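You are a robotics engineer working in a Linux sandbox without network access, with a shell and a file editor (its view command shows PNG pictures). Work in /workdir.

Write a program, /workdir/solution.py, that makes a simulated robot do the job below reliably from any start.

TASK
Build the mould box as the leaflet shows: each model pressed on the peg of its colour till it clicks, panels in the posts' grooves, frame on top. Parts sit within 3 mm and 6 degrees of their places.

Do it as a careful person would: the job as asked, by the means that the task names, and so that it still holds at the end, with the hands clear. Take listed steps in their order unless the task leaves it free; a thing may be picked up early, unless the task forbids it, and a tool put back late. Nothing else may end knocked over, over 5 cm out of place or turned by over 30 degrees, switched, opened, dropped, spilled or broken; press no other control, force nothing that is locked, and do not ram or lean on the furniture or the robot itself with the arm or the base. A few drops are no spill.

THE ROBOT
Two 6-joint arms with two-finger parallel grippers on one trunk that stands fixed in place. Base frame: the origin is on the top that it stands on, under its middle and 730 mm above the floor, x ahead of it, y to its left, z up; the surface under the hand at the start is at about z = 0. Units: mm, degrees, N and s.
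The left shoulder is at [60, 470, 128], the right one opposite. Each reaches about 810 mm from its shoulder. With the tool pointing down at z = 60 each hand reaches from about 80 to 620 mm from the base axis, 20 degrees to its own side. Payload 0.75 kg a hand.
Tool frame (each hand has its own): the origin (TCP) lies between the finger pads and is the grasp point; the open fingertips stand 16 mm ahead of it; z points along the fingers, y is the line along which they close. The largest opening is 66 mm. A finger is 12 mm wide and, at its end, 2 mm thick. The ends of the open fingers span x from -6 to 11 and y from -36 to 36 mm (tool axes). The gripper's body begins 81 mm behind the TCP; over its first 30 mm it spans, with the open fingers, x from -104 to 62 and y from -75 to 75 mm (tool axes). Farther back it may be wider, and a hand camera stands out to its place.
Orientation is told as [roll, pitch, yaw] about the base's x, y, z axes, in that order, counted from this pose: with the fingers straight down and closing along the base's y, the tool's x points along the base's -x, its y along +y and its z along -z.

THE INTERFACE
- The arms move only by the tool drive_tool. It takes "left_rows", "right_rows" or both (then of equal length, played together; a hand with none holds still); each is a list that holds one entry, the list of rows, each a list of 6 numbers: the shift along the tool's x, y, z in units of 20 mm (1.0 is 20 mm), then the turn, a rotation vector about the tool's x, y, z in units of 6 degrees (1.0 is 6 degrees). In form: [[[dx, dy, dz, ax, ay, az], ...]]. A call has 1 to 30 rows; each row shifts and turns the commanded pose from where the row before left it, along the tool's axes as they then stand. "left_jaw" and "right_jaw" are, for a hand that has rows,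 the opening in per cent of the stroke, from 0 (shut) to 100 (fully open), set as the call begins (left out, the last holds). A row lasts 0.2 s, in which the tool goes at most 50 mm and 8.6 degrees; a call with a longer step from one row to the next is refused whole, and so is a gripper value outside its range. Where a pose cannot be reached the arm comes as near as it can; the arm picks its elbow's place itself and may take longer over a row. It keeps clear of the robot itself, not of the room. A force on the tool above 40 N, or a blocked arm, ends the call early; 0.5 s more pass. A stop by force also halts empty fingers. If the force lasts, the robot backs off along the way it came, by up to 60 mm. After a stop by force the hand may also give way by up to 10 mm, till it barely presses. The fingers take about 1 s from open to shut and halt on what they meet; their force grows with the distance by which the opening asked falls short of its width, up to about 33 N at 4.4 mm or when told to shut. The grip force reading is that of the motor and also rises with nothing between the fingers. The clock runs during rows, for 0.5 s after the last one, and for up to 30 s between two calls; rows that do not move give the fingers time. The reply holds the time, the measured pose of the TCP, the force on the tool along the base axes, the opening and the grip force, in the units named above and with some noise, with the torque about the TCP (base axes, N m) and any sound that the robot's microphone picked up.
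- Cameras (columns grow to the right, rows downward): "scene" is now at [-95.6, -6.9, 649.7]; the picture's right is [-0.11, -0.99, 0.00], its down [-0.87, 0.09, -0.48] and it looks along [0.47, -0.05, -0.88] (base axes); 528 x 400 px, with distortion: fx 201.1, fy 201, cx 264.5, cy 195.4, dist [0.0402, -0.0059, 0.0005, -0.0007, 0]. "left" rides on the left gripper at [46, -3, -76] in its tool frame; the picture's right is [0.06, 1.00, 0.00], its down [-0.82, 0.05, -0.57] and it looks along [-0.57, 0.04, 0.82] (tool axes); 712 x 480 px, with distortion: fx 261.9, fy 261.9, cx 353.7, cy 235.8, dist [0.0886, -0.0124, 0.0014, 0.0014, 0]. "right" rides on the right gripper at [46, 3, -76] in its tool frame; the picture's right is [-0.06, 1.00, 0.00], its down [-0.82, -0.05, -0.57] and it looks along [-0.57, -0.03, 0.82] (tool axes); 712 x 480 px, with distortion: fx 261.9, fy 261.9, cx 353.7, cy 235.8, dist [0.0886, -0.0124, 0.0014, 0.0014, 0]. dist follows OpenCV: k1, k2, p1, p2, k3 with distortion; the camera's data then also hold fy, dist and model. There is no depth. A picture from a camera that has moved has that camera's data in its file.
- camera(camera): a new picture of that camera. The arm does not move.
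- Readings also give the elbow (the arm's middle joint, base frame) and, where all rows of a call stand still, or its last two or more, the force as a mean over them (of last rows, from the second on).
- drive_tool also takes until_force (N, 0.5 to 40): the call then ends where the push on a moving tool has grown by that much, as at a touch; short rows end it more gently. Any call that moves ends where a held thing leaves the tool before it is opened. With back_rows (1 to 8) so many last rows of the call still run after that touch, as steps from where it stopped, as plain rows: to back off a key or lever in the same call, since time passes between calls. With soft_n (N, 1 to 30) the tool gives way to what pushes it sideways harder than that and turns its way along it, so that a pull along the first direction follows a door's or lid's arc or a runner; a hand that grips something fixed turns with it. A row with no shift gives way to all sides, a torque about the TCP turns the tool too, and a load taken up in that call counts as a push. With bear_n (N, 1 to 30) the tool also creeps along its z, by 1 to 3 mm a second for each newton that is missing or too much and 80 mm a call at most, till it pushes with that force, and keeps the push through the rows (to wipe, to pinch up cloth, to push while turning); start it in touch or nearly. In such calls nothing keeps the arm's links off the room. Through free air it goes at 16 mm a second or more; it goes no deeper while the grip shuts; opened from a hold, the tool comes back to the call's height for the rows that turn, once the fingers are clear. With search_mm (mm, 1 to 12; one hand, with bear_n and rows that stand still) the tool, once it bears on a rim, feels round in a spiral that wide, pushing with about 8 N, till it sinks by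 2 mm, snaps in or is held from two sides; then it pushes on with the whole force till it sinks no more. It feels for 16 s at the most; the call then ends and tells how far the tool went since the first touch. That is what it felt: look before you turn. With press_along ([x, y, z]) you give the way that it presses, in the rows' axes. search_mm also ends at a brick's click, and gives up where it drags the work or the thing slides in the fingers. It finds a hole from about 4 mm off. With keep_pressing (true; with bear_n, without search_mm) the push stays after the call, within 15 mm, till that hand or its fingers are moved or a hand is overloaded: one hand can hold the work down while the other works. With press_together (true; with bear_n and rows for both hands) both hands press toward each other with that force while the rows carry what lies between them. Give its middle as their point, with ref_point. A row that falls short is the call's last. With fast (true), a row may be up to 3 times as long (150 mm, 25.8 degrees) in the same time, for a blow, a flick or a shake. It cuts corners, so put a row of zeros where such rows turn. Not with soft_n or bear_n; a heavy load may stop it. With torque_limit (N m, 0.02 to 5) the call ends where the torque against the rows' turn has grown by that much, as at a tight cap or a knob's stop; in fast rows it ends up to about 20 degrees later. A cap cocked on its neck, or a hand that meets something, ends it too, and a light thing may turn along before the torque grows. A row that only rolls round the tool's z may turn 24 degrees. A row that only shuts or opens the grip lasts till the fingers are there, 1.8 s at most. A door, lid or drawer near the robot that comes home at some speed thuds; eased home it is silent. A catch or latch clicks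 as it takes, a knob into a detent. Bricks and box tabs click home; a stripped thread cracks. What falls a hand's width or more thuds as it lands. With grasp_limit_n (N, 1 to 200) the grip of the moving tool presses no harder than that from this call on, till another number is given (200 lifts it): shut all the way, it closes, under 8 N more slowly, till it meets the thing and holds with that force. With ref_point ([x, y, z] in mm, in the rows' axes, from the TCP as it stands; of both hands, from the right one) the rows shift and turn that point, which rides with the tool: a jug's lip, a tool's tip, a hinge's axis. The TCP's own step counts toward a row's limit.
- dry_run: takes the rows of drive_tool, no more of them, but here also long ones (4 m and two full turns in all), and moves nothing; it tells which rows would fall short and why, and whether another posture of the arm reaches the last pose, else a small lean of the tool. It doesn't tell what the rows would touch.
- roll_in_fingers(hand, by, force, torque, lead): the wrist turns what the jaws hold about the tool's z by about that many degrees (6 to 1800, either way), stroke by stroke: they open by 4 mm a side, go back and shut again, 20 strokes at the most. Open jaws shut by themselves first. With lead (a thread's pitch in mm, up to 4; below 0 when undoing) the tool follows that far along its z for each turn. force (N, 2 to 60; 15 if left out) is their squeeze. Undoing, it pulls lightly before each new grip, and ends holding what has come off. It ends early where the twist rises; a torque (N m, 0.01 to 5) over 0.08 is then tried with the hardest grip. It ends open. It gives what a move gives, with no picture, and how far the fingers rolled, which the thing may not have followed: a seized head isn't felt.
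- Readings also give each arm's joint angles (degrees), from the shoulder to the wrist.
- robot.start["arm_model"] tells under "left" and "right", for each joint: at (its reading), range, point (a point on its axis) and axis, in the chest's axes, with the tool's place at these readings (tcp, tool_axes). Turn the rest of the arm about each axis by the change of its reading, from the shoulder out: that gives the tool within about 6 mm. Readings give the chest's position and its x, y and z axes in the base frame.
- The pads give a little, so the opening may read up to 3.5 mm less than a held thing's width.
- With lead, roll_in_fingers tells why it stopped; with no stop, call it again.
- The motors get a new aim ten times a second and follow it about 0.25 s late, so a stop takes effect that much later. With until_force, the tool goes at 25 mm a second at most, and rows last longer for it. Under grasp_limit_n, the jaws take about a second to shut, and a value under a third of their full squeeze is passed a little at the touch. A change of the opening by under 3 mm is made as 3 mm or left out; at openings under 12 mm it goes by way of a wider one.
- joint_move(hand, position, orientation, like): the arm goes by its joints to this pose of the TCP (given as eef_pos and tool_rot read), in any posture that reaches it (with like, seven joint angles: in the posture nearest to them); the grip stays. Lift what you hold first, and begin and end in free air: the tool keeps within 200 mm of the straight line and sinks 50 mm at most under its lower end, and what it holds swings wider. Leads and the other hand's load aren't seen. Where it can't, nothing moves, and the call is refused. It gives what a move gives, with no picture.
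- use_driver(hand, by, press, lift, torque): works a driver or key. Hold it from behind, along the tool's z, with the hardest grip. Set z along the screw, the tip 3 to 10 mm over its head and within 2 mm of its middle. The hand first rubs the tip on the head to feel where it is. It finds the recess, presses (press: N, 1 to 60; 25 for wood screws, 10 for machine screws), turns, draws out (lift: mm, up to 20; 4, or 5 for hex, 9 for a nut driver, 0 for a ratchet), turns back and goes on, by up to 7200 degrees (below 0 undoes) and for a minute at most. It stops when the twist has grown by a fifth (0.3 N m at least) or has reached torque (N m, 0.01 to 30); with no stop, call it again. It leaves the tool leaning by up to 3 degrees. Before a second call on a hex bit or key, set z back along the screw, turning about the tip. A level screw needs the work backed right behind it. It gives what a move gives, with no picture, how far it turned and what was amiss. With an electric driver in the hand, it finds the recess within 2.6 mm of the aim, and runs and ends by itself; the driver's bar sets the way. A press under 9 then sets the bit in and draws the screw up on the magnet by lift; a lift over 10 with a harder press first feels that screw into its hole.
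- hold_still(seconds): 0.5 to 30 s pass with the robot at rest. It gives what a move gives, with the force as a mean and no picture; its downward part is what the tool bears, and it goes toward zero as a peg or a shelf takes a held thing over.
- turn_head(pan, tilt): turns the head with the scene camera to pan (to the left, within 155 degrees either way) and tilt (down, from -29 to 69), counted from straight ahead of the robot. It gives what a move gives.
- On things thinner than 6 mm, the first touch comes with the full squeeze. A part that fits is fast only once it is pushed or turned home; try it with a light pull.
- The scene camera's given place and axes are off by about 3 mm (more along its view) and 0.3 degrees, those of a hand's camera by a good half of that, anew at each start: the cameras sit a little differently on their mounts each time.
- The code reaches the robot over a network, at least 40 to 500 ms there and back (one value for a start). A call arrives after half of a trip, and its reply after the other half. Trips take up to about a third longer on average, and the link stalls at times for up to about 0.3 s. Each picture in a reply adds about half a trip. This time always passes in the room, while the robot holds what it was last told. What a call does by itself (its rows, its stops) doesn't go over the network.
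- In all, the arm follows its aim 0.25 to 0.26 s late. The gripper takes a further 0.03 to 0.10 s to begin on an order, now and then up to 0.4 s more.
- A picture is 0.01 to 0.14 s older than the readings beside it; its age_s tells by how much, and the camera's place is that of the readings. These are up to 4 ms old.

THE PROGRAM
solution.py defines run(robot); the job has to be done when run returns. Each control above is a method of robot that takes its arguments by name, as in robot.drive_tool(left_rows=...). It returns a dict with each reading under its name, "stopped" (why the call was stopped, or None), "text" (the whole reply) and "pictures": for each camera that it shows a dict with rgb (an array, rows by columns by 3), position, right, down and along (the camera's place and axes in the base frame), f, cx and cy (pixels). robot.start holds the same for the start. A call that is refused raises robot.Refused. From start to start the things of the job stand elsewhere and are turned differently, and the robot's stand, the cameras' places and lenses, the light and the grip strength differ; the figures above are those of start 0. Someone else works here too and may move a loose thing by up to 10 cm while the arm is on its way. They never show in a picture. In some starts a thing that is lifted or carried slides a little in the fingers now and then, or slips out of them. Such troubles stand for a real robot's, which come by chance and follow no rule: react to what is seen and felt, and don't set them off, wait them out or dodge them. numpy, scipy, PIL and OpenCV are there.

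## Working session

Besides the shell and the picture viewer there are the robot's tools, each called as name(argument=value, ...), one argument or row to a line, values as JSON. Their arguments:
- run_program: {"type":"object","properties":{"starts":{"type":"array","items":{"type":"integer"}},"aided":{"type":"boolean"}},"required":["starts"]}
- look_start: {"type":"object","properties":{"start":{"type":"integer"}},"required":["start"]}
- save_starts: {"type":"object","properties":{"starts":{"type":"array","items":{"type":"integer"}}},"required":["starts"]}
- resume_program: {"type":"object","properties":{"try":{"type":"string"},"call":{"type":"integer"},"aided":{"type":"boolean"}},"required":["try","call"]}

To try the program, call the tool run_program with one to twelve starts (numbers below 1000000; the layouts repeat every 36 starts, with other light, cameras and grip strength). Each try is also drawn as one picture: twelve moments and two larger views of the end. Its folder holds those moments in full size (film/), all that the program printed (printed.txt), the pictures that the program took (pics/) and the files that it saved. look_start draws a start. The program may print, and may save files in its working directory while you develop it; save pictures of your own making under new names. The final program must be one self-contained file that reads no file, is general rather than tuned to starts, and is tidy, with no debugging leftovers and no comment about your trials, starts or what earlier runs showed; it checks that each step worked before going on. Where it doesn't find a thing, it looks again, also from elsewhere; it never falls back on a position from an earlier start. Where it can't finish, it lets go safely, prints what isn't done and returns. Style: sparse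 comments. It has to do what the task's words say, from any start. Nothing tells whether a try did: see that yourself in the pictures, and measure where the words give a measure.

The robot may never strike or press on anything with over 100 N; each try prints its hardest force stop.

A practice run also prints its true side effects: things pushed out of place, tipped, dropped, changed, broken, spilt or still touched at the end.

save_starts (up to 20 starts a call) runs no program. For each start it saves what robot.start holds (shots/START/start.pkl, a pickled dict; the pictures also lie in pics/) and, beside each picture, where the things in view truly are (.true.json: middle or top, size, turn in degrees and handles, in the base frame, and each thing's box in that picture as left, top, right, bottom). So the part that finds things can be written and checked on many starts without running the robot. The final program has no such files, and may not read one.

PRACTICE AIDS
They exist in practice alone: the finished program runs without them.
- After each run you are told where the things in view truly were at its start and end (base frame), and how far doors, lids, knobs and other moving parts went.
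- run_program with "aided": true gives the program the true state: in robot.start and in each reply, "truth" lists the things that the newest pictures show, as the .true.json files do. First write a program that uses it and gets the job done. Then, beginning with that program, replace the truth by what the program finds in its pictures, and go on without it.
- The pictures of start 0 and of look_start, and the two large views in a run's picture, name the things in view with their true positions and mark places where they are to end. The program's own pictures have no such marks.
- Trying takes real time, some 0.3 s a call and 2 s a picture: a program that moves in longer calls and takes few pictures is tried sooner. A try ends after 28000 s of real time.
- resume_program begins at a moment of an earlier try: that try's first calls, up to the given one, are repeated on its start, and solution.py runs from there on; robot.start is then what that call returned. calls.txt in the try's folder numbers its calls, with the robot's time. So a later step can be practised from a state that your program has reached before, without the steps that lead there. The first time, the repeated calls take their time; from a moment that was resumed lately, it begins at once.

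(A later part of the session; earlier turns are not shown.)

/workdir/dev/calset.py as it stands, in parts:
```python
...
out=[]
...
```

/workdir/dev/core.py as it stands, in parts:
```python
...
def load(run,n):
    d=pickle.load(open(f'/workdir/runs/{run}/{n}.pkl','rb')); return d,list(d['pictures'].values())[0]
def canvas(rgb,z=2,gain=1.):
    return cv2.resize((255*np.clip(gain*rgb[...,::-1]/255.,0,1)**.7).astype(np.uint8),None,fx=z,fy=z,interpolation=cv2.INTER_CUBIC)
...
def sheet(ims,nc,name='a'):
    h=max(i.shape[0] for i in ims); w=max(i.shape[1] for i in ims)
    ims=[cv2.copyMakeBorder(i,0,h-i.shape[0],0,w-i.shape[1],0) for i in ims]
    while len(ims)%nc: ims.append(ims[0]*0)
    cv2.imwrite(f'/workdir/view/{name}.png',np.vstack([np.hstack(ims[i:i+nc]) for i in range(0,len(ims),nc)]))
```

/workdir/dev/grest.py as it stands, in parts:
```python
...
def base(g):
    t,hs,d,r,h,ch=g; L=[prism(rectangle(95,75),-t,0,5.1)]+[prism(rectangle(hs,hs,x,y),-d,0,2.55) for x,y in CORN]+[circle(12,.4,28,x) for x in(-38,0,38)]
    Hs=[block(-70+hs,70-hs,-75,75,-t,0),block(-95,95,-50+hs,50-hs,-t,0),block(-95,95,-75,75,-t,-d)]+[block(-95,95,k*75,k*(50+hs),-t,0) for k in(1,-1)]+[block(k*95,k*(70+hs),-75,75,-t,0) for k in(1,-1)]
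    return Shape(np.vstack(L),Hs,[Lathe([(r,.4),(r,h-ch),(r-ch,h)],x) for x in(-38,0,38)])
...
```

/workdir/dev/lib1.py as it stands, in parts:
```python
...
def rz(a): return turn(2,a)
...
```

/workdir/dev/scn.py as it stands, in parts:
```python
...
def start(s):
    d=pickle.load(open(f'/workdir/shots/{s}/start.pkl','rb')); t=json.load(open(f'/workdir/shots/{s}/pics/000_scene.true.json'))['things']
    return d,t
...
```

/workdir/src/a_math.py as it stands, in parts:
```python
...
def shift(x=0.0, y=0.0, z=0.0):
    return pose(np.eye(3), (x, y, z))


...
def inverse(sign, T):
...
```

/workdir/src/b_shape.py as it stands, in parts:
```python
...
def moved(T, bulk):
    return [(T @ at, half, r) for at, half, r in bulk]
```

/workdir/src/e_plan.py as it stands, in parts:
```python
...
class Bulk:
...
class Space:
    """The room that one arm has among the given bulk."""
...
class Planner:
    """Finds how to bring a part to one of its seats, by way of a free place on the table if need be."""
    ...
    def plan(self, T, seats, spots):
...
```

```bash
cd /workdir && cat dev/core.py dev/scn.py dev/mock.py dev/watch.py dev/calfit.py dev/tab.py; cat solution.py; ls runs runs/*/ | head -80; python3 -c "
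import json
for t in json.load(open('shots/0/pics/000_scene.true.json')): print(t)"
```

```text
import glob,pickle,json,sys,os
def _load(parts='abc'):
    for f in sorted(glob.glob('/workdir/src/*.py')):
        if os.path.basename(f)[0] in parts: exec(compile(open(f).read(),f,'exec'),globals())
_load(os.environ.get('PARTS','abcdefgh'))
np.set_printoptions(precision=2,suppress=True,linewidth=170)
def load(run,n):
    d=pickle.load(open(f'/workdir/runs/{run}/{n}.pkl','rb')); return d,list(d['pictures'].values())[0]
def canvas(rgb,z=2,gain=1.):
    return cv2.resize((255*np.clip(gain*rgb[...,::-1]/255.,0,1)**.7).astype(np.uint8),None,fx=z,fy=z,interpolation=cv2.INTER_CUBIC)
def dots(im,uv,z=2,col=(0,255,0),r=1.):
    for u in (np.asarray(uv)+.5)*z-.5:
        if abs(u).max()<1e4: cv2.circle(im,tuple((u*16).astype(int)),int(16*r),col,-1,cv2.LINE_AA,4)
    return im
def crop(im,c,h,z):
    x,y=(np.array(c)*z).astype(int); h=int(h*z)
    p=cv2.copyMakeBorder(im,2*h,2*h,2*h,2*h,0); x=np.clip(x,-h,im.shape[1]+h-1); y=np.clip(y,-h,im.shape[0]+h-1)
    return p[y+h:y+3*h,x+h:x+3*h].copy()
def sheet(ims,nc,name='a'):
    h=max(i.shape[0] for i in ims); w=max(i.shape[1] for i in ims)
    ims=[cv2.copyMakeBorder(i,0,h-i.shape[0],0,w-i.shape[1],0) for i in ims]
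    while len(ims)%nc: ims.append(ims[0]*0)
    cv2.imwrite(f'/workdir/view/{name}.png',np.vstack([np.hstack(ims[i:i+nc]) for i in range(0,len(ims),nc)]))
from core import *
def start(s):
    d=pickle.load(open(f'/workdir/shots/{s}/start.pkl','rb')); t=json.load(open(f'/workdir/shots/{s}/pics/000_scene.true.json'))['things']
    return d,t
if __name__=='__main__':
    for lean in(18,22,26):
        acc=[]
        for s in range(36):
            d,t=start(s); v=View(d['pictures']['scene']); L=[x for x in t if 'leaflet' in x['name']][0]
            T=shift(*L['centre'][:2])@rz(L['yaw']+90)@shift(-96)@ry(lean)
            u,w=np.meshgrid(np.arange(240,-240,-1.),np.arange(330,-30,-1.))
            uv=v.project(apply(T,np.c_[0*u.ravel(),u.ravel(),w.ravel()])).reshape(*u.shape,2).astype(np.float32)
            im=cv2.remap(d['pictures']['scene']['rgb'].astype(np.float32),uv,None,cv2.INTER_CUBIC); im[im.max(2)<60]=np.nan; acc.append(im/np.nanpercentile(im,80)*200)
        m=np.nan_to_num(np.nanmedian(acc,0)); cv2.imwrite(f'/tmp/l{lean}.png',m[...,::-1])
    sheet([cv2.resize(cv2.imread(f'/tmp/l{l}.png'),None,fx=1.25,fy=1.25) for l in(18,22,26)],3)
    st={}
    for s in range(36):
        d,t=start(s); v=View(d['pictures']['scene']); h=cv2.cvtColor(v.rgb/255,cv2.COLOR_RGB2HSV)
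        white=np.median(v.rgb[tuple(np.round(v.project(np.array([[x,y,0.] for x in(-60,-20,20,60) for y in(-250,-200,-150,150,200,250)]))).astype(int).T[::-1])],0); st.setdefault('white',[]).append(white)
        for x in t:
            p=np.array(x['centre'],float)
            if 'frame' in x['name']: p=apply(shift(*p)@rz(x['yaw']),[0,50,4])
            if 'base' in x['name']: p=apply(shift(*p)@rz(x['yaw']),[0,50,3])
            if 'block' in x['name']: p=apply(shift(*p)@rz(x['yaw']),[0,-66,9])
            u=np.round(v.project(p)).astype(int)
            if 0<=u[0]<528 and 0<=u[1]<400:
                c=h[u[1],u[0]]*[1,100,100/white.max()*255]
                if 'buoy' in x['name']: c[0]=(c[0]+180)%360-180
                st.setdefault(x['name'],[]).append(c)
    for k,a in st.items(): print(k,len(a),*np.percentile(a,[3,10,50,90,97],axis=0).T.round())
import sys,pickle,json,runpy,numpy as np,os
sys.path.insert(0,'/workdir/dev')
from lib1 import *
class Robot:
    class Refused(Exception): pass
    def __init__(s,st):
        s.start=pickle.load(open(f'/workdir/shots/{st}/start.pkl','rb'))
        s.start['truth']=json.load(open(f'/workdir/shots/{st}/pics/000_scene.true.json'))['things']
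        s.T={h:pose(Rot.from_euler('xyz',s.start[h+'_tool_rot'],degrees=True).as_matrix(),s.start[h+'_eef_pos'])@DOWN for h in('left','right')}
        s.n=s.p=0; s.t=0
    def reply(s):
        r=dict(s.start); r['pictures']={}; r['time']=s.t
        for h,T in s.T.items():
            r[h+'_eef_pos']=list(T[:3,3]); r[h+'_tool_rot']=list(Rot.from_matrix((T@DOWN)[:3,:3]).as_euler('xyz',degrees=True)); r[h+'_mean force']=[0,0,0]
        return r
    def drive_tool(s,**k):
        s.n+=1
        for h in s.T:
            for row in k.get(h+'_rows',[[]])[0]:
                d=np.array(row)*[20,20,20,6,6,6]
                assert np.linalg.norm(d[:3])<=50 and np.linalg.norm(d[3:])<=8.6,d
                s.T[h]=s.T[h]@twist(d); s.t+=.2
        return s.reply()
    def joint_move(s,hand,position,orientation,like=None):
        s.T[hand]=pose(Rot.from_euler('xyz',orientation,degrees=True).as_matrix(),position)@DOWN; return s.reply()
    def hold_still(s,seconds): s.n+=1; return s.reply()
    def turn_head(s,pan,tilt): s.n+=1; return s.reply()
    def camera(s,camera): s.p+=1; return {'pictures':{camera:s.start['pictures'][camera]},'truth':s.start['truth']}
if __name__=='__main__':
    os.makedirs('/tmp/mock',exist_ok=True); os.chdir('/tmp/mock')
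    for st in sys.argv[1:]:
        r=Robot(int(st))
        try: runpy.run_path('/workdir/solution.py')['run'](r)
        finally: print('start',st,'calls',r.n,'pics',r.p,'t',round(r.t))
import os as _os, threading as _th
def _watchdog(sec):
    def bite():
        print('WATCHDOG', flush=True); _os._exit(3)
    t=_th.Timer(sec,bite); t.daemon=True; t.start()
from lib1 import *
from scipy.optimize import least_squares
D=pickle.load(open('dev/calset.pkl','rb'))
def grav(s,q):
    # gravity torque (N m) about each joint for point masses
    Ls=links(s,q); pts=[(apply(Ls[1],[20,0,220]),.8,1),(apply(Ls[2],[0,0,130]),.6,2),(apply(Ls[3],[0,0,-40]),.4,3),(apply(Ls[5],[-10,0,-110]),.7,5)]
    t=np.zeros(6)
    for i,(T,k) in enumerate(zip(Ls,(2,1,1,2,1,2))):
        a=T[:3,k]*(s if k==2 else 1)
        t[i]=sum(a@np.cross((p-T[:3,3])/1000,[0,0,-9.81*m]) for p,m,j in pts if j>=i)
    return t
for st in (0,3,16):
  for side,s in (('right',1),('left',-1)):
    S=[e for e in D if e['st']==st and e['side']==side and e['n'][0]!='s']
    for e in S:
        d=e['d']; T=pose(Rot.from_euler('xyz',d[side+'_tool_rot'],degrees=True).as_matrix(),d[side+'_eef_pos'])@DOWN
        e['q']=ik(s,T); e['X']=inv(T)@e['cam']; e['g']=grav(s,e['q']); e['dq']=ik(s,d['C'])-e['q']
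    X=S[0]['X']
    def res(x,mode):
        out=[]
        for e in S:
            q=e['q']+x[:6]
            if mode>=1: q=q+x[18:24]*e['g']
            if mode>=2: q=q+x[24:30]*np.tanh(e['g']/.05)
            if mode>=3: q=q+x[30:36]*np.tanh(e['dq']/.1)
            Tb=fk(s,q)@X@twist(x[6:12])@e['Tcb']
            out.append(untwist(inv(e['Twb']@twist(x[12:18]))@Tb)*[1,1,1,4,4,4])
        return np.r_[np.concatenate(out),x[:6]*.1,x[6:12]*[.3,.3,.3,3,3,3],x[12:18]*[3,3,1,100,100,3],x[18:]*.3]
    for mode in range(4):
        r=least_squares(res,np.zeros(36),args=(mode,),loss='soft_l1'); f=r.fun[:6*len(S)].reshape(-1,6)/[1,1,1,4,4,4]
        print(st,side,mode,'rms',f.std(0),'off',r.x[:6], ('g',r.x[18:24]) if mode>=1 else '')
    print('     cam',r.x[6:12],'base',r.x[12:18],'sgn g',r.x[24:30],'back',r.x[30:36])
import json,glob,pickle
for s in range(36):
    T={}
    for c in ['scene']:
        d=json.load(open(f'shots/{s}/pics/000_{c}.true.json'))
    p=pickle.load(open(f'shots/{s}/start.pkl','rb'))
    print('---',s, p['left_eef_pos'],p['right_eef_pos'],p['head pan, tilt'],p['pictures']['scene']['position'])
    print('  '+' | '.join(f"{t['name'].replace('model ','').replace(' side panel','').replace('corner ','').replace('mould ','')} {t['centre'][0]:.0f},{t['centre'][1]:.0f},{t['centre'][2]:.0f} y{t['yaw']:.0f}"+(f" t{t['tilt']}" if t['tilt'] else '') for t in d['things']))
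import numpy as np, cv2, pickle
from scipy.spatial.transform import Rotation as Rot
np.set_printoptions(precision=2,suppress=True,linewidth=160)
def turn(axis,a):
    a=np.radians(np.asarray(a,float)); c,s=np.cos(a),np.sin(a)
    i,j=(axis+1)%3,(axis+2)%3
    T=np.zeros(a.shape+(4,4)); T[...,axis,axis]=T[...,3,3]=1
    T[...,i,i]=T[...,j,j]=c; T[...,j,i]=s; T[...,i,j]=-s
    return T
def rx(a): return turn(0,a)
def ry(a): return turn(1,a)
def rz(a): return turn(2,a)
def shift(x=0.,y=0.,z=0.):
    T=np.eye(4); T[:3,3]=x,y,z; return T
def pose(R,p):
    T=np.eye(4); T[:3,:3]=R; T[:3,3]=p; return T
def inv(T): return np.linalg.inv(T)
def apply(T,P): return np.asarray(P)@np.swapaxes(T[...,:3,:3],-1,-2)+(T[...,None,:3,3] if T.ndim>2 else T[:3,3])
def twist(d): return pose(Rot.from_rotvec(np.array(d[3:],float),degrees=True).as_matrix(),d[:3])
def untwist(T): return np.r_[T[:3,3],Rot.from_matrix(T[:3,:3]).as_rotvec(degrees=True)]
DOWN=ry(180)
L1,L2,L3,OFF=305.85,300.,199.7,11.23
LIM=np.array([[-175,175],[-104,70],[12,178],[-175,175],[12,126],[-175,175]])
def links(s,q):
    q=np.asarray(q,float)
    A=shift(60,-470*s,128)@rz(s*q[...,0]); B=A@ry(q[...,1]); C=B@shift(59.55,0,300)@ry(q[...,2])
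    D=C@shift(z=L2)@rz(s*q[...,3]); E=D@ry(q[...,4]); F=E@shift(z=L3)@rz(s*q[...,5])
    return A,B,C,D,E,F
def fk(s,q): return links(s,q)[-1]
def ik(s,T):
    d=T[...,:3,3]-T[...,:3,2]*L3-[60,-470*s,128]; D=np.linalg.norm(d,axis=-1)
    az=np.degrees(np.arctan2(d[...,1],d[...,0]))
    b=np.arccos(np.clip((D*D-L1*L1-L2*L2)/(2*L1*L2),-1,1))
    a=np.degrees(np.arctan2(np.hypot(d[...,0],d[...,1]),d[...,2])-np.arctan2(L2*np.sin(b),L1+L2*np.cos(b))); b=np.degrees(b)
    M=ry(-a-b)@rz(-az)@T
    return np.stack([s*az,a-OFF,b+OFF,s*np.degrees(np.arctan2(M[...,1,2],M[...,0,2])),np.degrees(np.arccos(np.clip(M[...,2,2],-1,1))),s*np.degrees(np.arctan2(M[...,2,1],-M[...,2,0]))],-1)
def jac(s,q):
    Ls=links(s,q); p=Ls[-1][:3,3]; J=np.zeros((6,6))
    for i,(T,k) in enumerate(zip(Ls,(2,1,1,2,1,2))):
        a=T[:3,k]*(s if k==2 else 1); J[:3,i]=np.cross(a,p-T[:3,3]); J[3:,i]=a
    return J
def okq(q,m=4): return ((q>LIM[:,0]+m)&(q<LIM[:,1]-m)).all(-1)
LOG=[]
class Arm:
    def __init__(s,robot,side):
        s.robot,s.side,s.s=robot,side,(1 if side=='right' else -1)
        s.read(robot.start); s.C=s.T.copy()
    def read(s,r):
        s.r=r; s.T=pose(Rot.from_euler('xyz',r[s.side+'_tool_rot'],degrees=True).as_matrix(),r[s.side+'_eef_pos'])@DOWN
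        s.q=ik(s.s,s.T)
    def play(s,Ts,jaw=None,tag='',**k):
        for i in range(0,len(Ts),30):
            rows=[]
            for T in Ts[i:i+30]:
                rows.append([float(x) for x in untwist(inv(s.C)@T)/[20,20,20,6,6,6]]); s.C=T
            a={s.side+'_rows':[rows]}
            if jaw is not None: a[s.side+'_jaw']=jaw
            r=s.robot.drive_tool(**a,**k); s.read(r)
            if r['stopped']: print(s.side,r['stopped']); s.C=s.T.copy()
            LOG.append(dict(side=s.side,tag=tag,C=s.C,T=s.T,r={k:v for k,v in r.items() if k!='pictures'}))
            if r['stopped']: break
        return r
    def toq(s,q,jaw=None,hold=0,**k):
        q0=ik(s.s,s.C)
        P=fk(s.s,q0+np.linspace(0,1,21)[:,None]*(q-q0))
        d=max(np.abs(np.linalg.norm(untwist(inv(a)@b).reshape(2,3),axis=1)/[40,8]).max() for a,b in zip(P,P[1:]))
        n=int(d*20)+1
        return s.play(list(fk(s.s,q0+np.linspace(0,1,n+1)[1:,None]*(q-q0)))+[fk(s.s,q)]*hold,jaw,**k)
    def go(s,T,**k):
        q=ik(s.s,T)
        if not okq(q): print('unreachable',q); return
        return s.toq(q,**k)
    def snap(s,name,cam=None):
        r=s.robot.camera(camera=cam or s.side)
        pickle.dump({**s.r,'C':s.C,'side':s.side,'pictures':r['pictures']},open(name+'.pkl','wb'))
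        return r
def tool(p,yaw=0,tilt=0): return shift(*p)@rz(yaw)@ry(tilt)@DOWN
import os as _os, threading as _th
def _watchdog(sec):
    def bite():
        print('WATCHDOG', flush=True); _os._exit(3)
    t=_th.Timer(sec,bite); t.daemon=True; t.start()
def run(robot):
    _watchdog(500)
    L,A=Arm(robot,'left'),Arm(robot,'right')
    th=robot.start['truth']; B=[t for t in th if t['name']=='mould base'][0]
    st={295:0,326:3,310:16}[int(B['centre'][0])]
    def sync(T):
        r=robot.joint_move(hand=A.side,position=[float(x) for x in T[:3,3]],orientation=[float(x) for x in Rot.from_matrix((T@DOWN)[:3,:3]).as_euler('xyz',degrees=True)])
        A.read(r); A.C=T
    L.go(tool((250,330,200),-30))
    sync(A.T)
    A.go(tool((300,-60,140),20,-15),hold=10)
    try:
      if st==0:
        for i in range(12): A.play([A.C],tag='zero')
        for i in range(15): A.play([shift(z=-.01)@A.C],tag='z.01')
        for i in range(15): A.play([shift(z=-.1)@A.C],tag='z.1')
        for i in range(15): A.play([shift(z=-.5)@A.C],tag='z.5')
        for i in range(15): A.play([shift(z=-2)@A.C],tag='z2')
      if st==3:
        for i in range(15): A.play([shift(z=-.4*k)@A.C for k in range(1,6)],tag='5x.4')
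        for i in range(15): A.play([shift(z=-2)@A.C]*4,tag='2+3hold')
        for i in range(12): A.play([shift(x=.3)@A.C],tag='x.3')
      if st==16:
        for i in range(12): A.play([shift(z=-2)@A.C],tag='until',until_force=30)
        for i in range(12): A.play([shift(z=-2)@A.C],tag='soft',soft_n=25)
        for i in range(12): A.play([shift(x=.3)@A.C],tag='x.3')
        for i in range(12): A.play([A.C@rz(.1)],tag='rz.1')
        for i in range(12): A.play([A.C],tag='jaw',jaw=100-5*i)
    finally: pickle.dump(LOG,open('log.pkl','wb'))
runs:
002_start1
004_start0
005_start0
006_start0
006_start16
006_start3
007_start0
007_start16
007_start3
008_start0
008_start16
008_start3
009_start0
010_start0
010_start16
010_start3

runs/002_start1/:
pics

runs/004_start0/:
calls.txt
film
film.png
pics
printed.txt
solution.py

runs/005_start0/:
base0.pkl
base1.pkl
base2.pkl
base3.pkl
base4.pkl
base5.pkl
buoy0.pkl
buoy1.pkl
buoy2.pkl
calls.txt
cap0.pkl
cap1.pkl
cap2.pkl
cask0.pkl
cask1.pkl
film
film.png
frame0.pkl
frame1.pkl
grip0.pkl
leaf0.pkl
pan0.pkl
pan1.pkl
pics
post1.pkl
post2.pkl
post3.pkl
post4.pkl
post5.pkl
post6.pkl
printed.txt
solution.py

runs/006_start0/:
fl0.pkl
fl100.pkl
fl20.pkl
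fl40.pkl
fl70.pkl
fr0.pkl
fr100.pkl
fr20.pkl
fr40.pkl
fr70.pkl
pics
printed.txt
solution.py

runs/006_start16/:
fl0.pkl
time_s
things
```

View /workdir/start0/pics/000_scene.png

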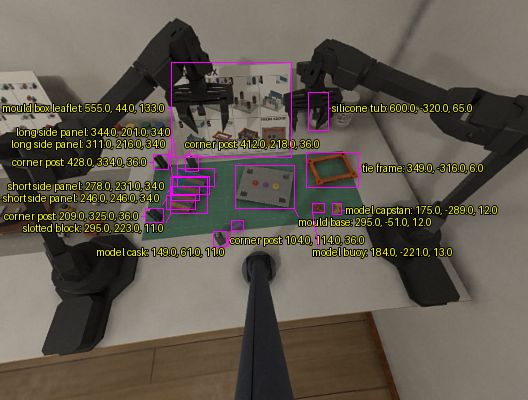

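```bash
cd /workdir && cat > /tmp/v1.py <<'E'
import sys; sys.path.insert(0,'/workdir/dev')
from core import *
ims=[canvas(load('005_start0',n)[1]['rgb'],1) for n in ('leaf0','base0','post2','pan0')]
sheet(ims,2)
E
time python3 /tmp/v1.py; python3 -c "
import json
for t in json.load(open('shots/0/pics/000_scene.true.json'))['things']: print(t)"; cat runs/010_start0/calls.txt | head -8; cat runs/010_start0/printed.txt | tail -5
```

```text
{'name': 'mould base', 'centre': [295.0, -51.0, 12.0], 'size': [190.0, 150.0, 23.0], 'yaw': -107.0, 'tilt': 0, 'foot_top_z': [0.0, 23.0], 'box': [235, 165, 294, 208]}
{'name': 'corner post', 'centre': [412.0, 218.0, 36.0], 'size': [22.0, 22.0, 71.0], 'yaw': -131.0, 'tilt': 0, 'foot_top_z': [0.0, 71.0], 'box': [185, 155, 198, 171]}
{'name': 'corner post', 'centre': [104.0, 114.0, 36.0], 'size': [22.0, 22.0, 71.0], 'yaw': 111.0, 'tilt': 0, 'foot_top_z': [0.0, 71.0], 'box': [213, 231, 226, 246]}
{'name': 'corner post', 'centre': [209.0, 325.0, 36.0], 'size': [22.0, 22.0, 71.0], 'yaw': -107.0, 'tilt': 0, 'foot_top_z': [0.0, 71.0], 'box': [145, 208, 163, 222]}
{'name': 'corner post', 'centre': [428.0, 334.0, 36.0], 'size': [22.0, 22.0, 71.0], 'yaw': -104.0, 'tilt': 0, 'foot_top_z': [0.0, 71.0], 'box': [153, 154, 168, 169]}
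{'name': 'short side panel', 'centre': [246.0, 246.0, 34.0], 'size': [87.0, 5.0, 52.0], 'yaw': -115.0, 'tilt': 0, 'foot_top_z': [8.0, 60.0], 'box': [166, 195, 195, 209]}
{'name': 'short side panel', 'centre': [278.0, 231.0, 34.0], 'size': [87.0, 5.0, 52.0], 'yaw': -115.0, 'tilt': 0, 'foot_top_z': [8.0, 60.0], 'box': [171, 186, 199, 200]}
{'name': 'long side panel', 'centre': [311.0, 216.0, 34.0], 'size': [127.0, 5.0, 52.0], 'yaw': -115.0, 'tilt': 0, 'foot_top_z': [8.0, 60.0], 'box': [172, 176, 209, 194]}
{'name': 'long side panel', 'centre': [344.0, 201.0, 34.0], 'size': [127.0, 5.0, 52.0], 'yaw': -115.0, 'tilt': 0, 'foot_top_z': [8.0, 60.0], 'box': [177, 168, 214, 186]}
{'name': 'tie frame', 'centre': [349.0, -316.0, 6.0], 'size': [164.0, 124.0, 11.0], 'yaw': -82.0, 'tilt': 0, 'foot_top_z': [0.0, 11.0], 'box': [306, 152, 358, 187]}
{'name': 'model buoy', 'centre': [184.0, -221.0, 13.0], 'size': [25.0, 25.0, 39.0], 'yaw': 39.0, 'tilt': 90, 'foot_top_z': [0.0, 25.0], 'box': [312, 203, 324, 212]}
{'name': 'model cask', 'centre': [149.0, 61.0, 11.0], 'size': [24.0, 24.0, 35.0], 'yaw': 116.0, 'tilt': 79, 'foot_top_z': [-4.0, 26.0], 'box': [231, 220, 243, 230]}
{'name': 'model capstan', 'centre': [175.0, -289.0, 12.0], 'size': [24.0, 24.0, 36.0], 'yaw': -34.0, 'tilt': 93, 'foot_top_z': [-1.0, 25.0], 'box': [332, 203, 341, 214]}
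{'name': 'mould box leaflet', 'centre': [555.0, 44.0, 133.0], 'size': [420.0, 193.0, 265.0], 'yaw': -92.0, 'tilt': 0, 'foot_top_z': [0.0, 265.0], 'box': [171, 62, 291, 157]}
{'name': 'slotted block', 'centre': [295.0, 223.0, 11.0], 'size': [72.0, 144.0, 22.0], 'yaw': -115.0, 'tilt': 0, 'foot_top_z': [0.0, 22.0], 'box': [170, 177, 207, 213]}
{'name': 'silicone tub', 'centre': [600.0, -320.0, 65.0], 'size': [82.0, 82.0, 130.0], 'yaw': -90.0, 'tilt': 0, 'foot_top_z': [0.0, 130.0], 'box': [308, 92, 328, 130]}
1 2.4 s drive_tool
2 3.3 s joint_move
3 7.0 s drive_tool
4 7.8 s drive_tool
5 8.7 s drive_tool
6 9.5 s drive_tool
7 10.4 s drive_tool
8 11.3 s drive_tool
real	0m1.736s
user	0m1.379s
sys	0m0.339s
```

View /workdir/view/a.png

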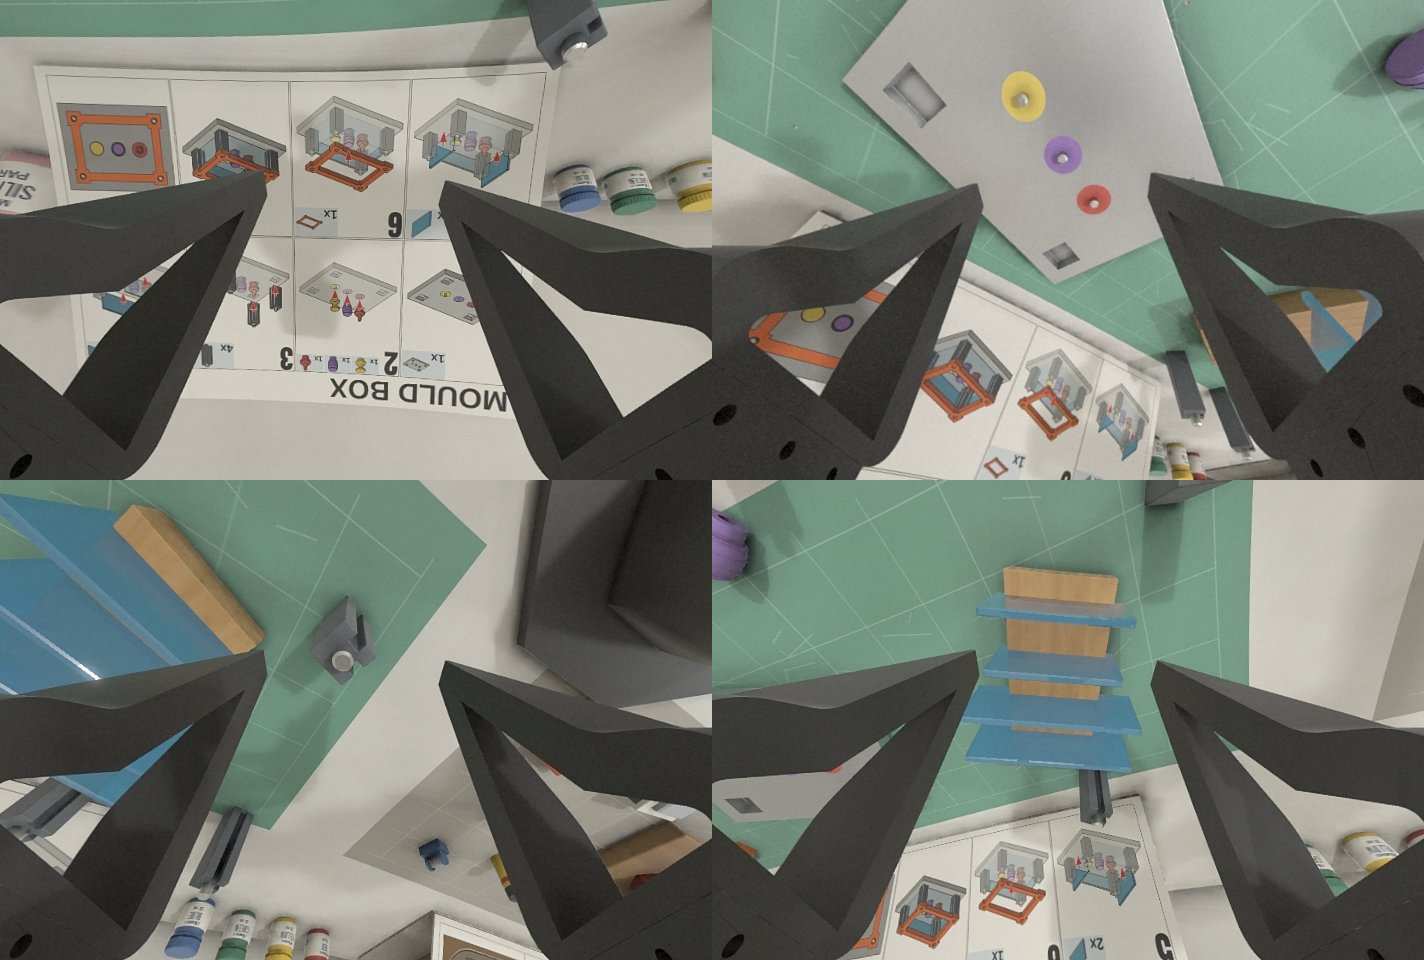

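```bash
cd /workdir && cat > /tmp/v2.py <<'E'
import sys; sys.path.insert(0,'/workdir/dev')
from core import *
for run in ('010_start0','010_start3'):
    L=pickle.load(open(f'/workdir/runs/{run}/log.pkl','rb'))
    for i,e in enumerate(L):
        if e['side']!='right' : continue
        if e['tag'] in('z.01','z.1','2+3hold'): continue
        c,q=inverse(1,e['C']),inverse(1,e['T'])
        print(e['tag'],e['r']['time'],c-q,e['T'][:3,3],e['C'][:3,3],e['r']['right_force'])
print(L[-1]['r']['text'])
d,p=load('005_start0','base0'); print({k:v for k,v in p.items() if k!='rgb'})
E
python3 /tmp/v2.py
```

```text
 7.0 [ 0.32 -0.12 -0.54 -0.35  0.31  0.04] [300.6 -62.1 135.9] [300.   -60.01 140.01] [-0.2, 0.9, 2.7]
zero 7.8 [ 0.31 -0.21 -0.44 -0.35  0.17  0.03] [300.5 -62.1 135.6] [300.   -60.01 140.01] [0.7, 1.0, 3.5]
zero 8.7 [ 0.3  -0.19 -0.51 -0.35  0.21  0.01] [300.4 -62.2 135.4] [300.   -60.01 140.01] [1.7, -0.3, 3.3]
zero 9.5 [ 0.31 -0.22 -0.48 -0.35  0.22  0.02] [300.5 -62.1 135.3] [300.   -60.01 140.01] [-0.5, 0.6, 2.7]
zero 10.4 [ 0.3  -0.21 -0.55 -0.35  0.26  0.  ] [300.4 -62.2 135.1] [300.   -60.01 140.01] [0.5, -0.4, 3.1]
zero 11.3 [ 0.3  -0.22 -0.57 -0.34  0.3  -0.  ] [300.4 -62.2 134.9] [300.   -60.01 140.01] [0.7, -0.3, 2.6]
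zero 12.1 [ 0.27 -0.28 -0.56 -0.26  0.26 -0.08] [300.4 -62.2 134.5] [300.   -60.01 140.01] [-0.3, 0.8, 2.6]
zero 13.0 [ 0.3  -0.33 -0.5  -0.35  0.2  -0.01] [300.4 -62.2 134.3] [300.   -60.01 140.01] [0.6, -1.0, 2.3]
zero 13.8 [ 0.31 -0.33 -0.55 -0.36  0.26  0.09] [300.4 -62.2 134.1] [300.   -60.01 140.01] [0.6, -0.3, 2.1]
zero 14.7 [ 0.3  -0.31 -0.6  -0.36  0.29  0.08] [300.3 -62.3 134. ] [300.   -60.01 140.01] [0.2, -0.4, 1.4]
zero 15.5 [ 0.28 -0.28 -0.67 -0.35  0.33  0.05] [300.1 -62.4 133.8] [300.   -60.01 140.01] [-0.2, -0.7, 1.2]
zero 16.4 [ 0.28 -0.29 -0.7  -0.35  0.37  0.04] [300.1 -62.4 133.6] [300.   -60.01 140.01] [-0.2, 0.1, 1.7]
zero 17.3 [ 0.27 -0.29 -0.72 -0.34  0.39  0.03] [300.  -62.4 133.5] [300.   -60.01 140.01] [-0.3, 0.1, 1.7]
z.5 43.9 [ 0.18 -0.41 -0.4  -0.31 -0.01  0.16] [299.6 -62.  132. ] [300.   -60.01 137.86] [0.2, -0.5, 2.6]
z.5 44.8 [ 0.18 -0.39 -0.35 -0.32 -0.08  0.17] [299.6 -62.  131.9] [300.   -60.01 137.36] [-1.7, -1.3, 0.6]
z.5 45.6 [ 0.18 -0.41 -0.22 -0.33 -0.18  0.2 ] [299.7 -61.8 131.9] [300.   -60.01 136.86] [1.2, 1.3, 2.7]
z.5 46.5 [ 0.17 -0.39 -0.19 -0.33 -0.23  0.2 ] [299.6 -61.8 131.7] [300.   -60.01 136.36] [0.4, 0.2, 3.2]
z.5 47.3 [ 0.14 -0.44 -0.06 -0.33 -0.32  0.18] [299.5 -61.4 131.5] [300.   -60.01 135.86] [-0.3, -0.2, 1.1]
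z.5 48.2 [ 0.14 -0.42 -0.01 -0.34 -0.39  0.19] [299.5 -61.4 131.4] [300.   -60.01 135.36] [-0.9, -0.5, 1.3]
z.5 49.0 [ 0.13 -0.42  0.05 -0.34 -0.31  0.2 ] [299.7 -60.9 131.3] [300.   -60.01 134.86] [0.8, 0.9, 3.1]
z.5 49.9 [ 0.13 -0.4   0.08 -0.34 -0.36  0.21] [299.7 -60.9 131.1] [300.   -60.01 134.36] [-0.2, -0.1, 2.8]
z.5 50.8 [ 0.12 -0.34 -0.05 -0.34 -0.13  0.28] [299.6 -60.7 130.5] [300.   -60.01 133.86] [-0.1, 2.5, 3.0]
z.5 51.6 [ 0.13 -0.31 -0.05 -0.35 -0.15  0.3 ] [299.6 -60.8 130.2] [300.   -60.01 133.36] [1.4, 2.4, 3.0]
z.5 52.5 [ 0.13 -0.3  -0.1  -0.35 -0.11  0.29] [299.6 -60.9 129.5] [300.   -60.01 132.86] [1.2, 3.9, 4.3]
z.5 53.4 [ 0.14 -0.31 -0.03 -0.35 -0.17  0.31] [299.7 -60.8 129.3] [300.   -60.01 132.36] [0.4, 0.9, 2.7]
z.5 54.2 [ 0.12 -0.32 -0.03 -0.34 -0.02  0.29] [299.8 -60.3 128.8] [300.   -60.01 131.86] [0.2, 2.3, 3.2]
z.5 55.0 [ 0.13 -0.29 -0.03 -0.35 -0.05  0.31] [299.8 -60.4 128.5] [300.   -60.01 131.36] [0.9, 2.4, 4.5]
z.5 55.9 [ 0.13 -0.32 -0.1  -0.3   0.    0.09] [299.9 -60.6 127.5] [300.   -60.01 130.86] [1.6, 1.7, 3.3]
z2 56.7 [ 0.13 -0.25 -0.   -0.34 -0.14  0.22] [299.8 -60.6 126.5] [300.   -60.01 128.86] [0.8, 0.3, 3.9]
z2 57.6 [ 0.11 -0.12 -0.03 -0.32 -0.11  0.12] [299.7 -60.6 125.4] [300.   -60.01 126.86] [0.7, 1.5, 3.3]
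z2 58.4 [ 0.11 -0.32  0.18 -0.33 -0.27  0.13] [299.9 -60.2 122.9] [300.   -60.01 124.86] [-0.6, 1.6, 4.7]
z2 59.3 [ 0.15 -0.17  0.15 -0.36 -0.22  0.3 ] [300.1 -60.3 122. ] [300.   -60.01 122.86] [-0.6, 1.2, 3.6]
z2 60.2 [ 0.11 -0.28  0.19 -0.36 -0.14  0.35] [300.  -59.7 119.3] [300.   -60.01 120.86] [1.6, 0.6, 3.5]
z2 61.0 [ 0.14 -0.23  0.01 -0.35 -0.16  0.25] [299.8 -60.7 116.7] [300.   -60.01 118.86] [0.4, 1.3, 3.7]
z2 61.9 [ 0.13 -0.13 -0.12 -0.33  0.01  0.23] [299.7 -60.7 114.9] [300.   -60.01 116.86] [0.3, 1.0, 4.0]
z2 62.8 [ 0.08 -0.11  0.09 -0.35 -0.23  0.23] [299.5 -60.3 114.1] [300.   -60.01 114.86] [0.3, 1.5, 5.1]
z2 63.6 [ 0.12 -0.23  0.27 -0.31 -0.34  0.36] [300.1 -60.1 112.1] [300.   -60.01 112.86] [0.2, 1.4, 4.6]
z2 64.5 [ 0.1  -0.25  0.34 -0.31 -0.39  0.36] [300.1 -59.9 110.3] [300.   -60.01 110.86] [0.6, 2.1, 3.4]
z2 65.3 [ 0.08 -0.14  0.14 -0.32 -0.28  0.42] [299.6 -60.3 108.1] [300.   -60.01 108.86] [1.0, 1.6, 4.1]
z2 66.2 [ 0.11 -0.21  0.2  -0.38 -0.22  0.39] [299.9 -59.9 105.9] [300.   -60.01 106.86] [1.0, 1.5, 3.7]
z2 67.0 [ 0.13 -0.09  0.12 -0.39 -0.25  0.42] [299.8 -60.4 104.4] [300.   -60.01 104.86] [0.6, 1.2, 3.4]
z2 67.9 [ 0.13 -0.07  0.09 -0.37 -0.25  0.31] [299.8 -60.6 102.4] [300.   -60.01 102.86] [1.4, 1.6, 5.1]
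z2 68.8 [ 0.1  -0.1   0.19 -0.3  -0.41  0.26] [299.8 -60.6 100.7] [300.   -60.01 100.86] [-0.3, 1.3, 3.6]
 6.7 [ 0.09  0.22 -0.69 -0.28  0.19  0.02] [298.7 -62.3 137.8] [300.   -60.01 140.01] [-0.3, 0.3, 2.4]
5x.4 8.3 [ 0.04  0.11 -0.51 -0.28  0.11 -0.02] [298.6 -61.6 135.9] [300.   -60.01 138.01] [-0.2, 1.1, 3.0]
5x.4 9.9 [ 0.07 -0.02 -0.28 -0.32 -0.11  0.14] [298.9 -61.4 134. ] [300.   -60.01 136.01] [-1.3, -0.3, 2.0]
5x.4 11.5 [ 0.03 -0.04 -0.15 -0.23 -0.01  0.09] [299.2 -60.5 132.7] [300.   -60.01 134.01] [0.5, 1.9, 4.4]
5x.4 13.2 [ 0.09 -0.18 -0.03 -0.32  0.1   0.18] [299.8 -59.8 130.2] [300.   -60.01 132.01] [1.3, 2.8, 4.8]
5x.4 14.8 [ 0.06 -0.05 -0.22 -0.29  0.14  0.03] [299.3 -60.4 128.2] [300.   -60.01 130.01] [1.5, 1.9, 4.6]
5x.4 16.4 [ 0.05 -0.15 -0.18 -0.22  0.13  0.09] [299.5 -60.3 125.7] [300.   -60.01 128.01] [0.5, 2.8, 2.9]
5x.4 18.0 [ 0.02 -0.07 -0.23 -0.24  0.12  0.16] [299.1 -60.4 124. ] [300.   -60.01 126.01] [0.2, 2.1, 3.6]
5x.4 19.6 [ 0.06 -0.17 -0.02 -0.32 -0.06  0.17] [299.4 -60.2 122.2] [300.   -60.01 124.01] [0.3, 1.2, 3.9]
5x.4 21.2 [ 0.07 -0.11 -0.12 -0.31  0.11  0.17] [299.5 -60.1 120.3] [300.   -60.01 122.01] [0.6, 2.9, 4.0]
5x.4 22.8 [ 0.04 -0.08 -0.4  -0.31  0.23  0.18] [298.8 -60.8 117. ] [300.   -60.01 120.01] [1.2, 2.6, 3.3]
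5x.4 24.5 [ 0.07 -0.12 -0.25 -0.31  0.11  0.14] [299.2 -60.7 115.5] [300.   -60.01 118.01] [1.1, -0.1, 3.0]
5x.4 26.1 [ 0.08 -0.21 -0.05 -0.32  0.    0.17] [299.5 -60.2 113.8] [300.   -60.01 116.01] [-0.2, -0.2, 2.7]
5x.4 27.7 [ 0.04 -0.12 -0.12 -0.31  0.12  0.14] [299.3 -60.  112.2] [300.   -60.01 114.01] [0.7, 2.5, 4.1]
5x.4 29.3 [ 0.05 -0.13 -0.11 -0.31  0.12  0.16] [299.4 -60.  110.2] [300.   -60.01 112.01] [0.8, 1.7, 3.4]
5x.4 30.9 [ 0.05 -0.32 -0.08 -0.33  0.16  0.23] [299.4 -59.8 106.8] [300.   -60.01 110.01] [-0.3, 2.8, 3.6]
x.3 52.9 [ 0.07 -0.19 -0.13 -0.31  0.05  0.08] [299.6 -60.6  77.6] [300.3  -60.01  80.01] [-0.2, -0.7, 2.8]
x.3 53.7 [ 0.03 -0.15 -0.22 -0.3   0.1   0.02] [299.5 -60.7  77.4] [300.6  -60.01  80.01] [0.0, -0.7, 3.1]
x.3 54.5 [-0.06 -0.12 -0.33 -0.27  0.14 -0.08] [299.1 -60.7  77.2] [300.9  -60.01  80.01] [-0.6, -1.0, 3.0]
x.3 55.3 [-0.11 -0.14 -0.33 -0.18  0.08 -0.19] [299.2 -60.8  77. ] [301.2  -60.01  80.01] [-0.2, -0.6, 2.3]
x.3 56.1 [-0.14 -0.12 -0.41 -0.17  0.13 -0.23] [299.2 -60.9  76.8] [301.5  -60.01  80.01] [-0.7, -1.2, 2.7]
x.3 57.0 [-0.08 -0.23 -0.46 -0.19  0.18 -0.1 ] [299.7 -61.3  75.6] [301.8  -60.01  80.01] [-2.6, -5.3, 1.6]
x.3 57.8 [-0.09 -0.23 -0.53 -0.18  0.24 -0.12] [299.9 -61.4  75.3] [302.1  -60.01  80.01] [-2.3, -3.9, 1.3]
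x.3 58.6 [-0.11 -0.22 -0.56 -0.17  0.26 -0.16] [300.  -61.4  75.2] [302.4  -60.01  80.01] [-2.1, -3.7, 1.7]
x.3 59.4 [-0.12 -0.29 -0.49 -0.17  0.26 -0.16] [300.4 -61.1  75. ] [302.7  -60.01  80.01] [-1.7, -4.0, 1.2]
x.3 60.2 [-0.14 -0.31 -0.48 -0.08  0.19 -0.23] [300.7 -61.3  74.9] [303.   -60.01  80.01] [-2.1, -2.9, 1.6]
x.3 61.0 [-0.13 -0.33 -0.44 -0.18  0.11 -0.17] [300.8 -61.3  74.8] [303.3  -60.01  80.01] [-1.6, -2.5, 1.9]
x.3 61.8 [-0.08 -0.27 -0.53 -0.2   0.16 -0.01] [301.3 -61.7  74.9] [303.6  -60.01  80.01] [-2.7, -4.2, 0.2]
time: 61.8
left_eef_pos: [248.5, 329.7, 199.0]
left_tool_rot: [-0.5, -0.3, -30.1]
left_force: [0.8, -0.9, 0.2]
left_moment: [0.04, -0.01, 0.01]
left_grip_width: 65.9
left_grasp_force: 0.0
left_joint angles: [36.3, -23.5, 0.0, 118.9, 0.5, 84.3, 6.1]
left_elbow: [8.1, 509.0, 427.1]
right_eef_pos: [301.3, -61.7, 74.9]
right_tool_rot: [-0.3, -14.4, 20.1]
right_force: [-2.7, -4.2, 0.2]
right_moment: [0.02, -0.04, -0.01]
right_grip_width: 65.9
right_grasp_force: 0.1
right_joint angles: [63.7, 20.8, 0.0, 92.6, -12.1, 56.9, 49.3]
right_elbow: [132.0, -324.9, 387.2]
right joints allow a turn about the tool's z of: [120.0, -220.0]
chest position: [-0.0, 0.1, 128.1]
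chest axes: [[1.0, 0.0, 0.0], [0.0, 1.0, 0.0], [0.0, 0.0, 1.0]]
head pan, tilt: [-8.3, 64.2]
{'position': array([250.9, -92.3, 180. ]), 'right': array([-0.59,  0.81, -0.01]), 'down': array([0.66, 0.49, 0.57]), 'along': array([ 0.47,  0.33, -0.82]), 'f': 261.9, 'cx': 353.7, 'cy': 235.8, 'fy': 261.9, 'dist': array([ 0.09, -0.01,  0.  ,  0.  ,  0.  ]), 'model': 'radial', 'age_s': 0.045}
```

```bash
cd /workdir && cat dev/calset.py dev/gmodel.py; cat > dev/plantest.py <<'E'
import sys,time
from scn import *
def world(s):
    d,t=start(s); W=[]
    K={'mould base':BASE,'corner post':POST,'tie frame':FRAME,'long side panel':LONG,'short side panel':SHORT,'slotted block':RACK,'mould box leaflet':LEAFLET,**{'model '+k.name:k for k in MODELS}}
    for x in t:
        k=K.get(x['name'])
        if k is None: continue
        T=shift(*x['centre'][:2])@rz(x['yaw'])
        if k is LEAFLET: T=T@rz(90)@shift(-96)
        else: T=T@k.rests[0]
        if k in(LONG,SHORT): T=shift(z=8)@T
        W.append([k,T,None])
    return W
def bulk(W,but): return MAST+SURROUNDINGS+[p for w in W if w is not but for p in moved(w[1],w[0].bulk)]
def spots(kind,W,but,T):
    B=Bulk(bulk(W,but)+PLINTHS); out=[]
    rests=[np.eye(4)]
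    cells=np.array([(x,y,20.) for x in range(110,460,45) for y in range(-260,270,45)])
    r=np.hypot(*kind.shape.high[:2])
    g=B.gap(cells[:,None],np.array([r+0.]))
    for c,gg in zip(cells,g):
        if gg<25: continue
        for yaw in range(0,360//min(len(kind.same),2) if kind not in MODELS else 1,45):
            out.append((abs(c[1])/300+abs(c[0]-220)/300+(40-gg)/30+np.random.rand()*.3,shift(*c[:2])@rz(yaw)))
    return sorted(out,key=lambda e:e[0])[:120]
if __name__=='__main__':
  for s in map(int,sys.argv[1:]):
    W=world(s); base=[w for w in W if w[0] is BASE][0]; t0=time.time(); txt=[]
    for kind in MODELS+[POST,LONG,SHORT,FRAME]:
        for w in sorted([w for w in W if w[0] is kind],key=lambda w:-abs(w[1][1,3])):
            hops=[]
            for hop in range(4):
                sp=[Space(sg,bulk(W,w)) for sg in(1,-1)]
                seats={i:base[1]@S for i,S in enumerate(kind.seats) if not any(v[0] is kind and v[2]==i for v in W)}
                c=Planner(kind,sp,40).plan(w[1],seats,spots(kind,W,w,w[1]))
                if not np.isfinite(c.cost): hops.append('FAIL'); w[1]=list(seats.values())[0]; w[2]=list(seats)[0]; break
                hops.append(('R' if c.sign>0 else 'L')+f'{c.cost:.1f}'); w[1]=c.goal; w[2]=c.seat
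                if c.seat is not None: break
            txt.append(kind.name[:4]+':'+'>'.join(hops))
    print(s,base[1][:2,3],' '.join(txt),f'{time.time()-t0:.0f}s',flush=True)
E
cd dev && timeout 500 python3 plantest.py 0 1 2 3
```

```text
from v0 import *
import itertools,glob,os
def model(g,T):
    return np.vstack([rect(0,0,95,75,0,30)]+[rect(a*70,b*50,11.5,11.5,0,8) for a in(-1,1) for b in(-1,1)]+[circ(k*38,0,12,.4,30) for k in(-1,0,1)])
E=model(0,0)
def quick(v,T,radii,ok):
    for r in radii:
        q,n,k=match(v,T,E,r,ok); P=E[k,:3]; q=q[k]; n=n[k]
        s=least_squares(lambda x:np.r_[((v.project(apply(T@twist(x),P))-q)*n).sum(1),x*.05],np.zeros(6),loss='cauchy',f_scale=max(.3,r/6),max_nfev=8)
        T=T@twist(s.x)
    return T,(abs(s.fun[:-6])<.5).mean(),k.sum()
out=[]
for st,(x,y,yaw) in {0:(295,-51,-107),3:(326,-18,-15),16:(310,-16,-80)}.items():
    Twb=pose(rz(yaw),(x,y,14))
    for n in [f'{s}{k}' for s in('right','left') for k in range(22)]+[f's_{k}' for k in range(19)]:
        d,pic=load(f'runs/007_start{st}',n); v=View(pic)
        T=inv(v.T)@Twb; P=np.array([[-38,0,0],[0,0,0],[38,0,0.]]); uv=v.project(apply(T,P)); C=[]
        for c,u in zip('rpy',uv):
            _,_,s_,ce=blob(v,c); ce=ce[1:][s_[1:,4]>25]; C.append([c for c in ce if np.linalg.norm(c-u)<60])
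        tr=[np.array(t) for t in itertools.product(*C)]
        if not tr: print(st,n,'none'); continue
        Q=min(tr,key=lambda t:(t-uv).std(0).sum()+.1*np.linalg.norm((t-uv).mean(0)))
        s=least_squares(lambda x:np.r_[(v.project(apply(T@twist(x),P))-Q).ravel(),x*.2],np.zeros(6)); T=T@twist(s.x)
        T,inl,cnt=quick(v,T,[12,8,8,5,3,2,2],notdark(v))
        if inl<.7: print(st,n,'poor',inl,cnt); continue
        out.append(dict(st=st,n=n,side=d['side'],d={k:v for k,v in d.items() if k!='pictures'},cam=v.T,Tcb=T,Twb=Twb,inl=inl))
pickle.dump(out,open('dev/calset.pkl','wb')); print(len(out))
from bundle import *
def cen(rgb,col):
    h=cv2.cvtColor(rgb/255,cv2.COLOR_RGB2HSV); H,S=h[...,0],h[...,1]
    m={'r':((H<9)|(H>340))&(S>.45),'y':(H>38)&(H<62)&(S>.45),'p':(H>255)&(H<300)&(S>.25)}[col]&(h[...,2]>.12)
    n,l,st,ce=cv2.connectedComponentsWithStats(m.astype(np.uint8)); return ce[1+np.argmax(st[1:,4])]
M={'r':([('005_start0',f'buoy{i}') for i in range(3)],[(8,0),(8,9.5),(12,13),(12.5,16),(12,19),(7,22.5),(3.2,33.5),(4.2,34.5),(3,39)],12.5,90),
'y':([('005_start0',f'cap{i}') for i in range(3)]+[('008_start16',f'capstan{i}') for i in range(4)],[(8,0),(8,9.5),(12,9.5),(12,13.5),(8,15.5),(6.3,21.5),(7.5,28),(11,30),(11.3,33),(7,36)],12,93),
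'p':([('005_start0','cask0')]+[('008_start16',f'cask{i}') for i in range(4)],[(8,0),(8,9),(9.7,9.5),(11.5,16),(12,22),(11.5,28),(10,35)],11,79)}
allims=[]
for c,(names,prof,z,tilt) in M.items():
    def make(g): return Shape(lathes=[Lathe(np.reshape(g,(-1,2)))],grey=.4)
    g=np.ravel(prof).astype(float); S=make(g); vs=[mkview(*n) for n in names]; Ts=[]
    for v in vs:
        p=v.on_plane([cen(v.rgb,c)],z)[0]
        R=search(v,S,[shift(*p)@rz(a)@ry(tilt)@shift(z=-18) for a in range(0,360,12)],6)
        res=[fit([v],S,T,[20,20,10,5,5,20]) for s,T in R[:4]]
        print([(round(s),round(heading(f.T[:3,2])),round(f.share*100),round(f.evidence)) for (s,T),f in zip(R,res)])
        Ts.append(max(res,key=lambda f:f.evidence).T)
    gs=np.ones(len(g)); gs[1]=gs[-1]=.01; gs[0]=gs[2]=.1
    Ts,g=bundle(vs,Ts,make,g,(2.5,1.5,1.5,1.5),gs); S=make(g)
    print([tuple(x) for x in g.reshape(-1,2).round(1).tolist()])
    for T in Ts: print(apply(T,S.middle),angle_between(T[:3,2],[0,0,1]).round(1))
    allims+=[crop(dots(canvas(v.rgb,3.5),v.edges(S,T)[1],3.5,(255,0,0)),v.project(apply(T,S.middle)),52,3.5) for v,T in zip(vs,Ts)]
sheet(allims,4)
0 [295. -51.] cask:FAIL buoy:R5.9 caps:R3.2 post:L0.0 post:L0.0 post:L0.4 post:R0.4 long:L0.0 long:L1.2 shor:L0.2 shor:L3.0 fram:R0.0 24s
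1 [334. -52.] cask:R1.2 buoy:R2.4 caps:FAIL post:L0.0 post:L0.0 post:L1.3 post:R0.0 long:L0.0 long:L4.4>R0.0 shor:L0.6 shor:L1.4 fram:R0.0 21s
2 [319. -39.] cask:FAIL buoy:R2.1 caps:R6.0 post:L0.0 post:L0.0 post:L0.4 post:R0.0 long:L0.0 long:L4.9>R0.4 shor:L0.6 shor:L1.3 fram:R0.0 26s
3 [326. -18.] cask:R4.2 buoy:FAIL caps:R3.2 post:L0.0 post:L0.0 post:L0.3 post:R0.0 long:L0.0 long:L0.6 shor:L0.1 shor:L2.1 fram:R0.0 18s
```

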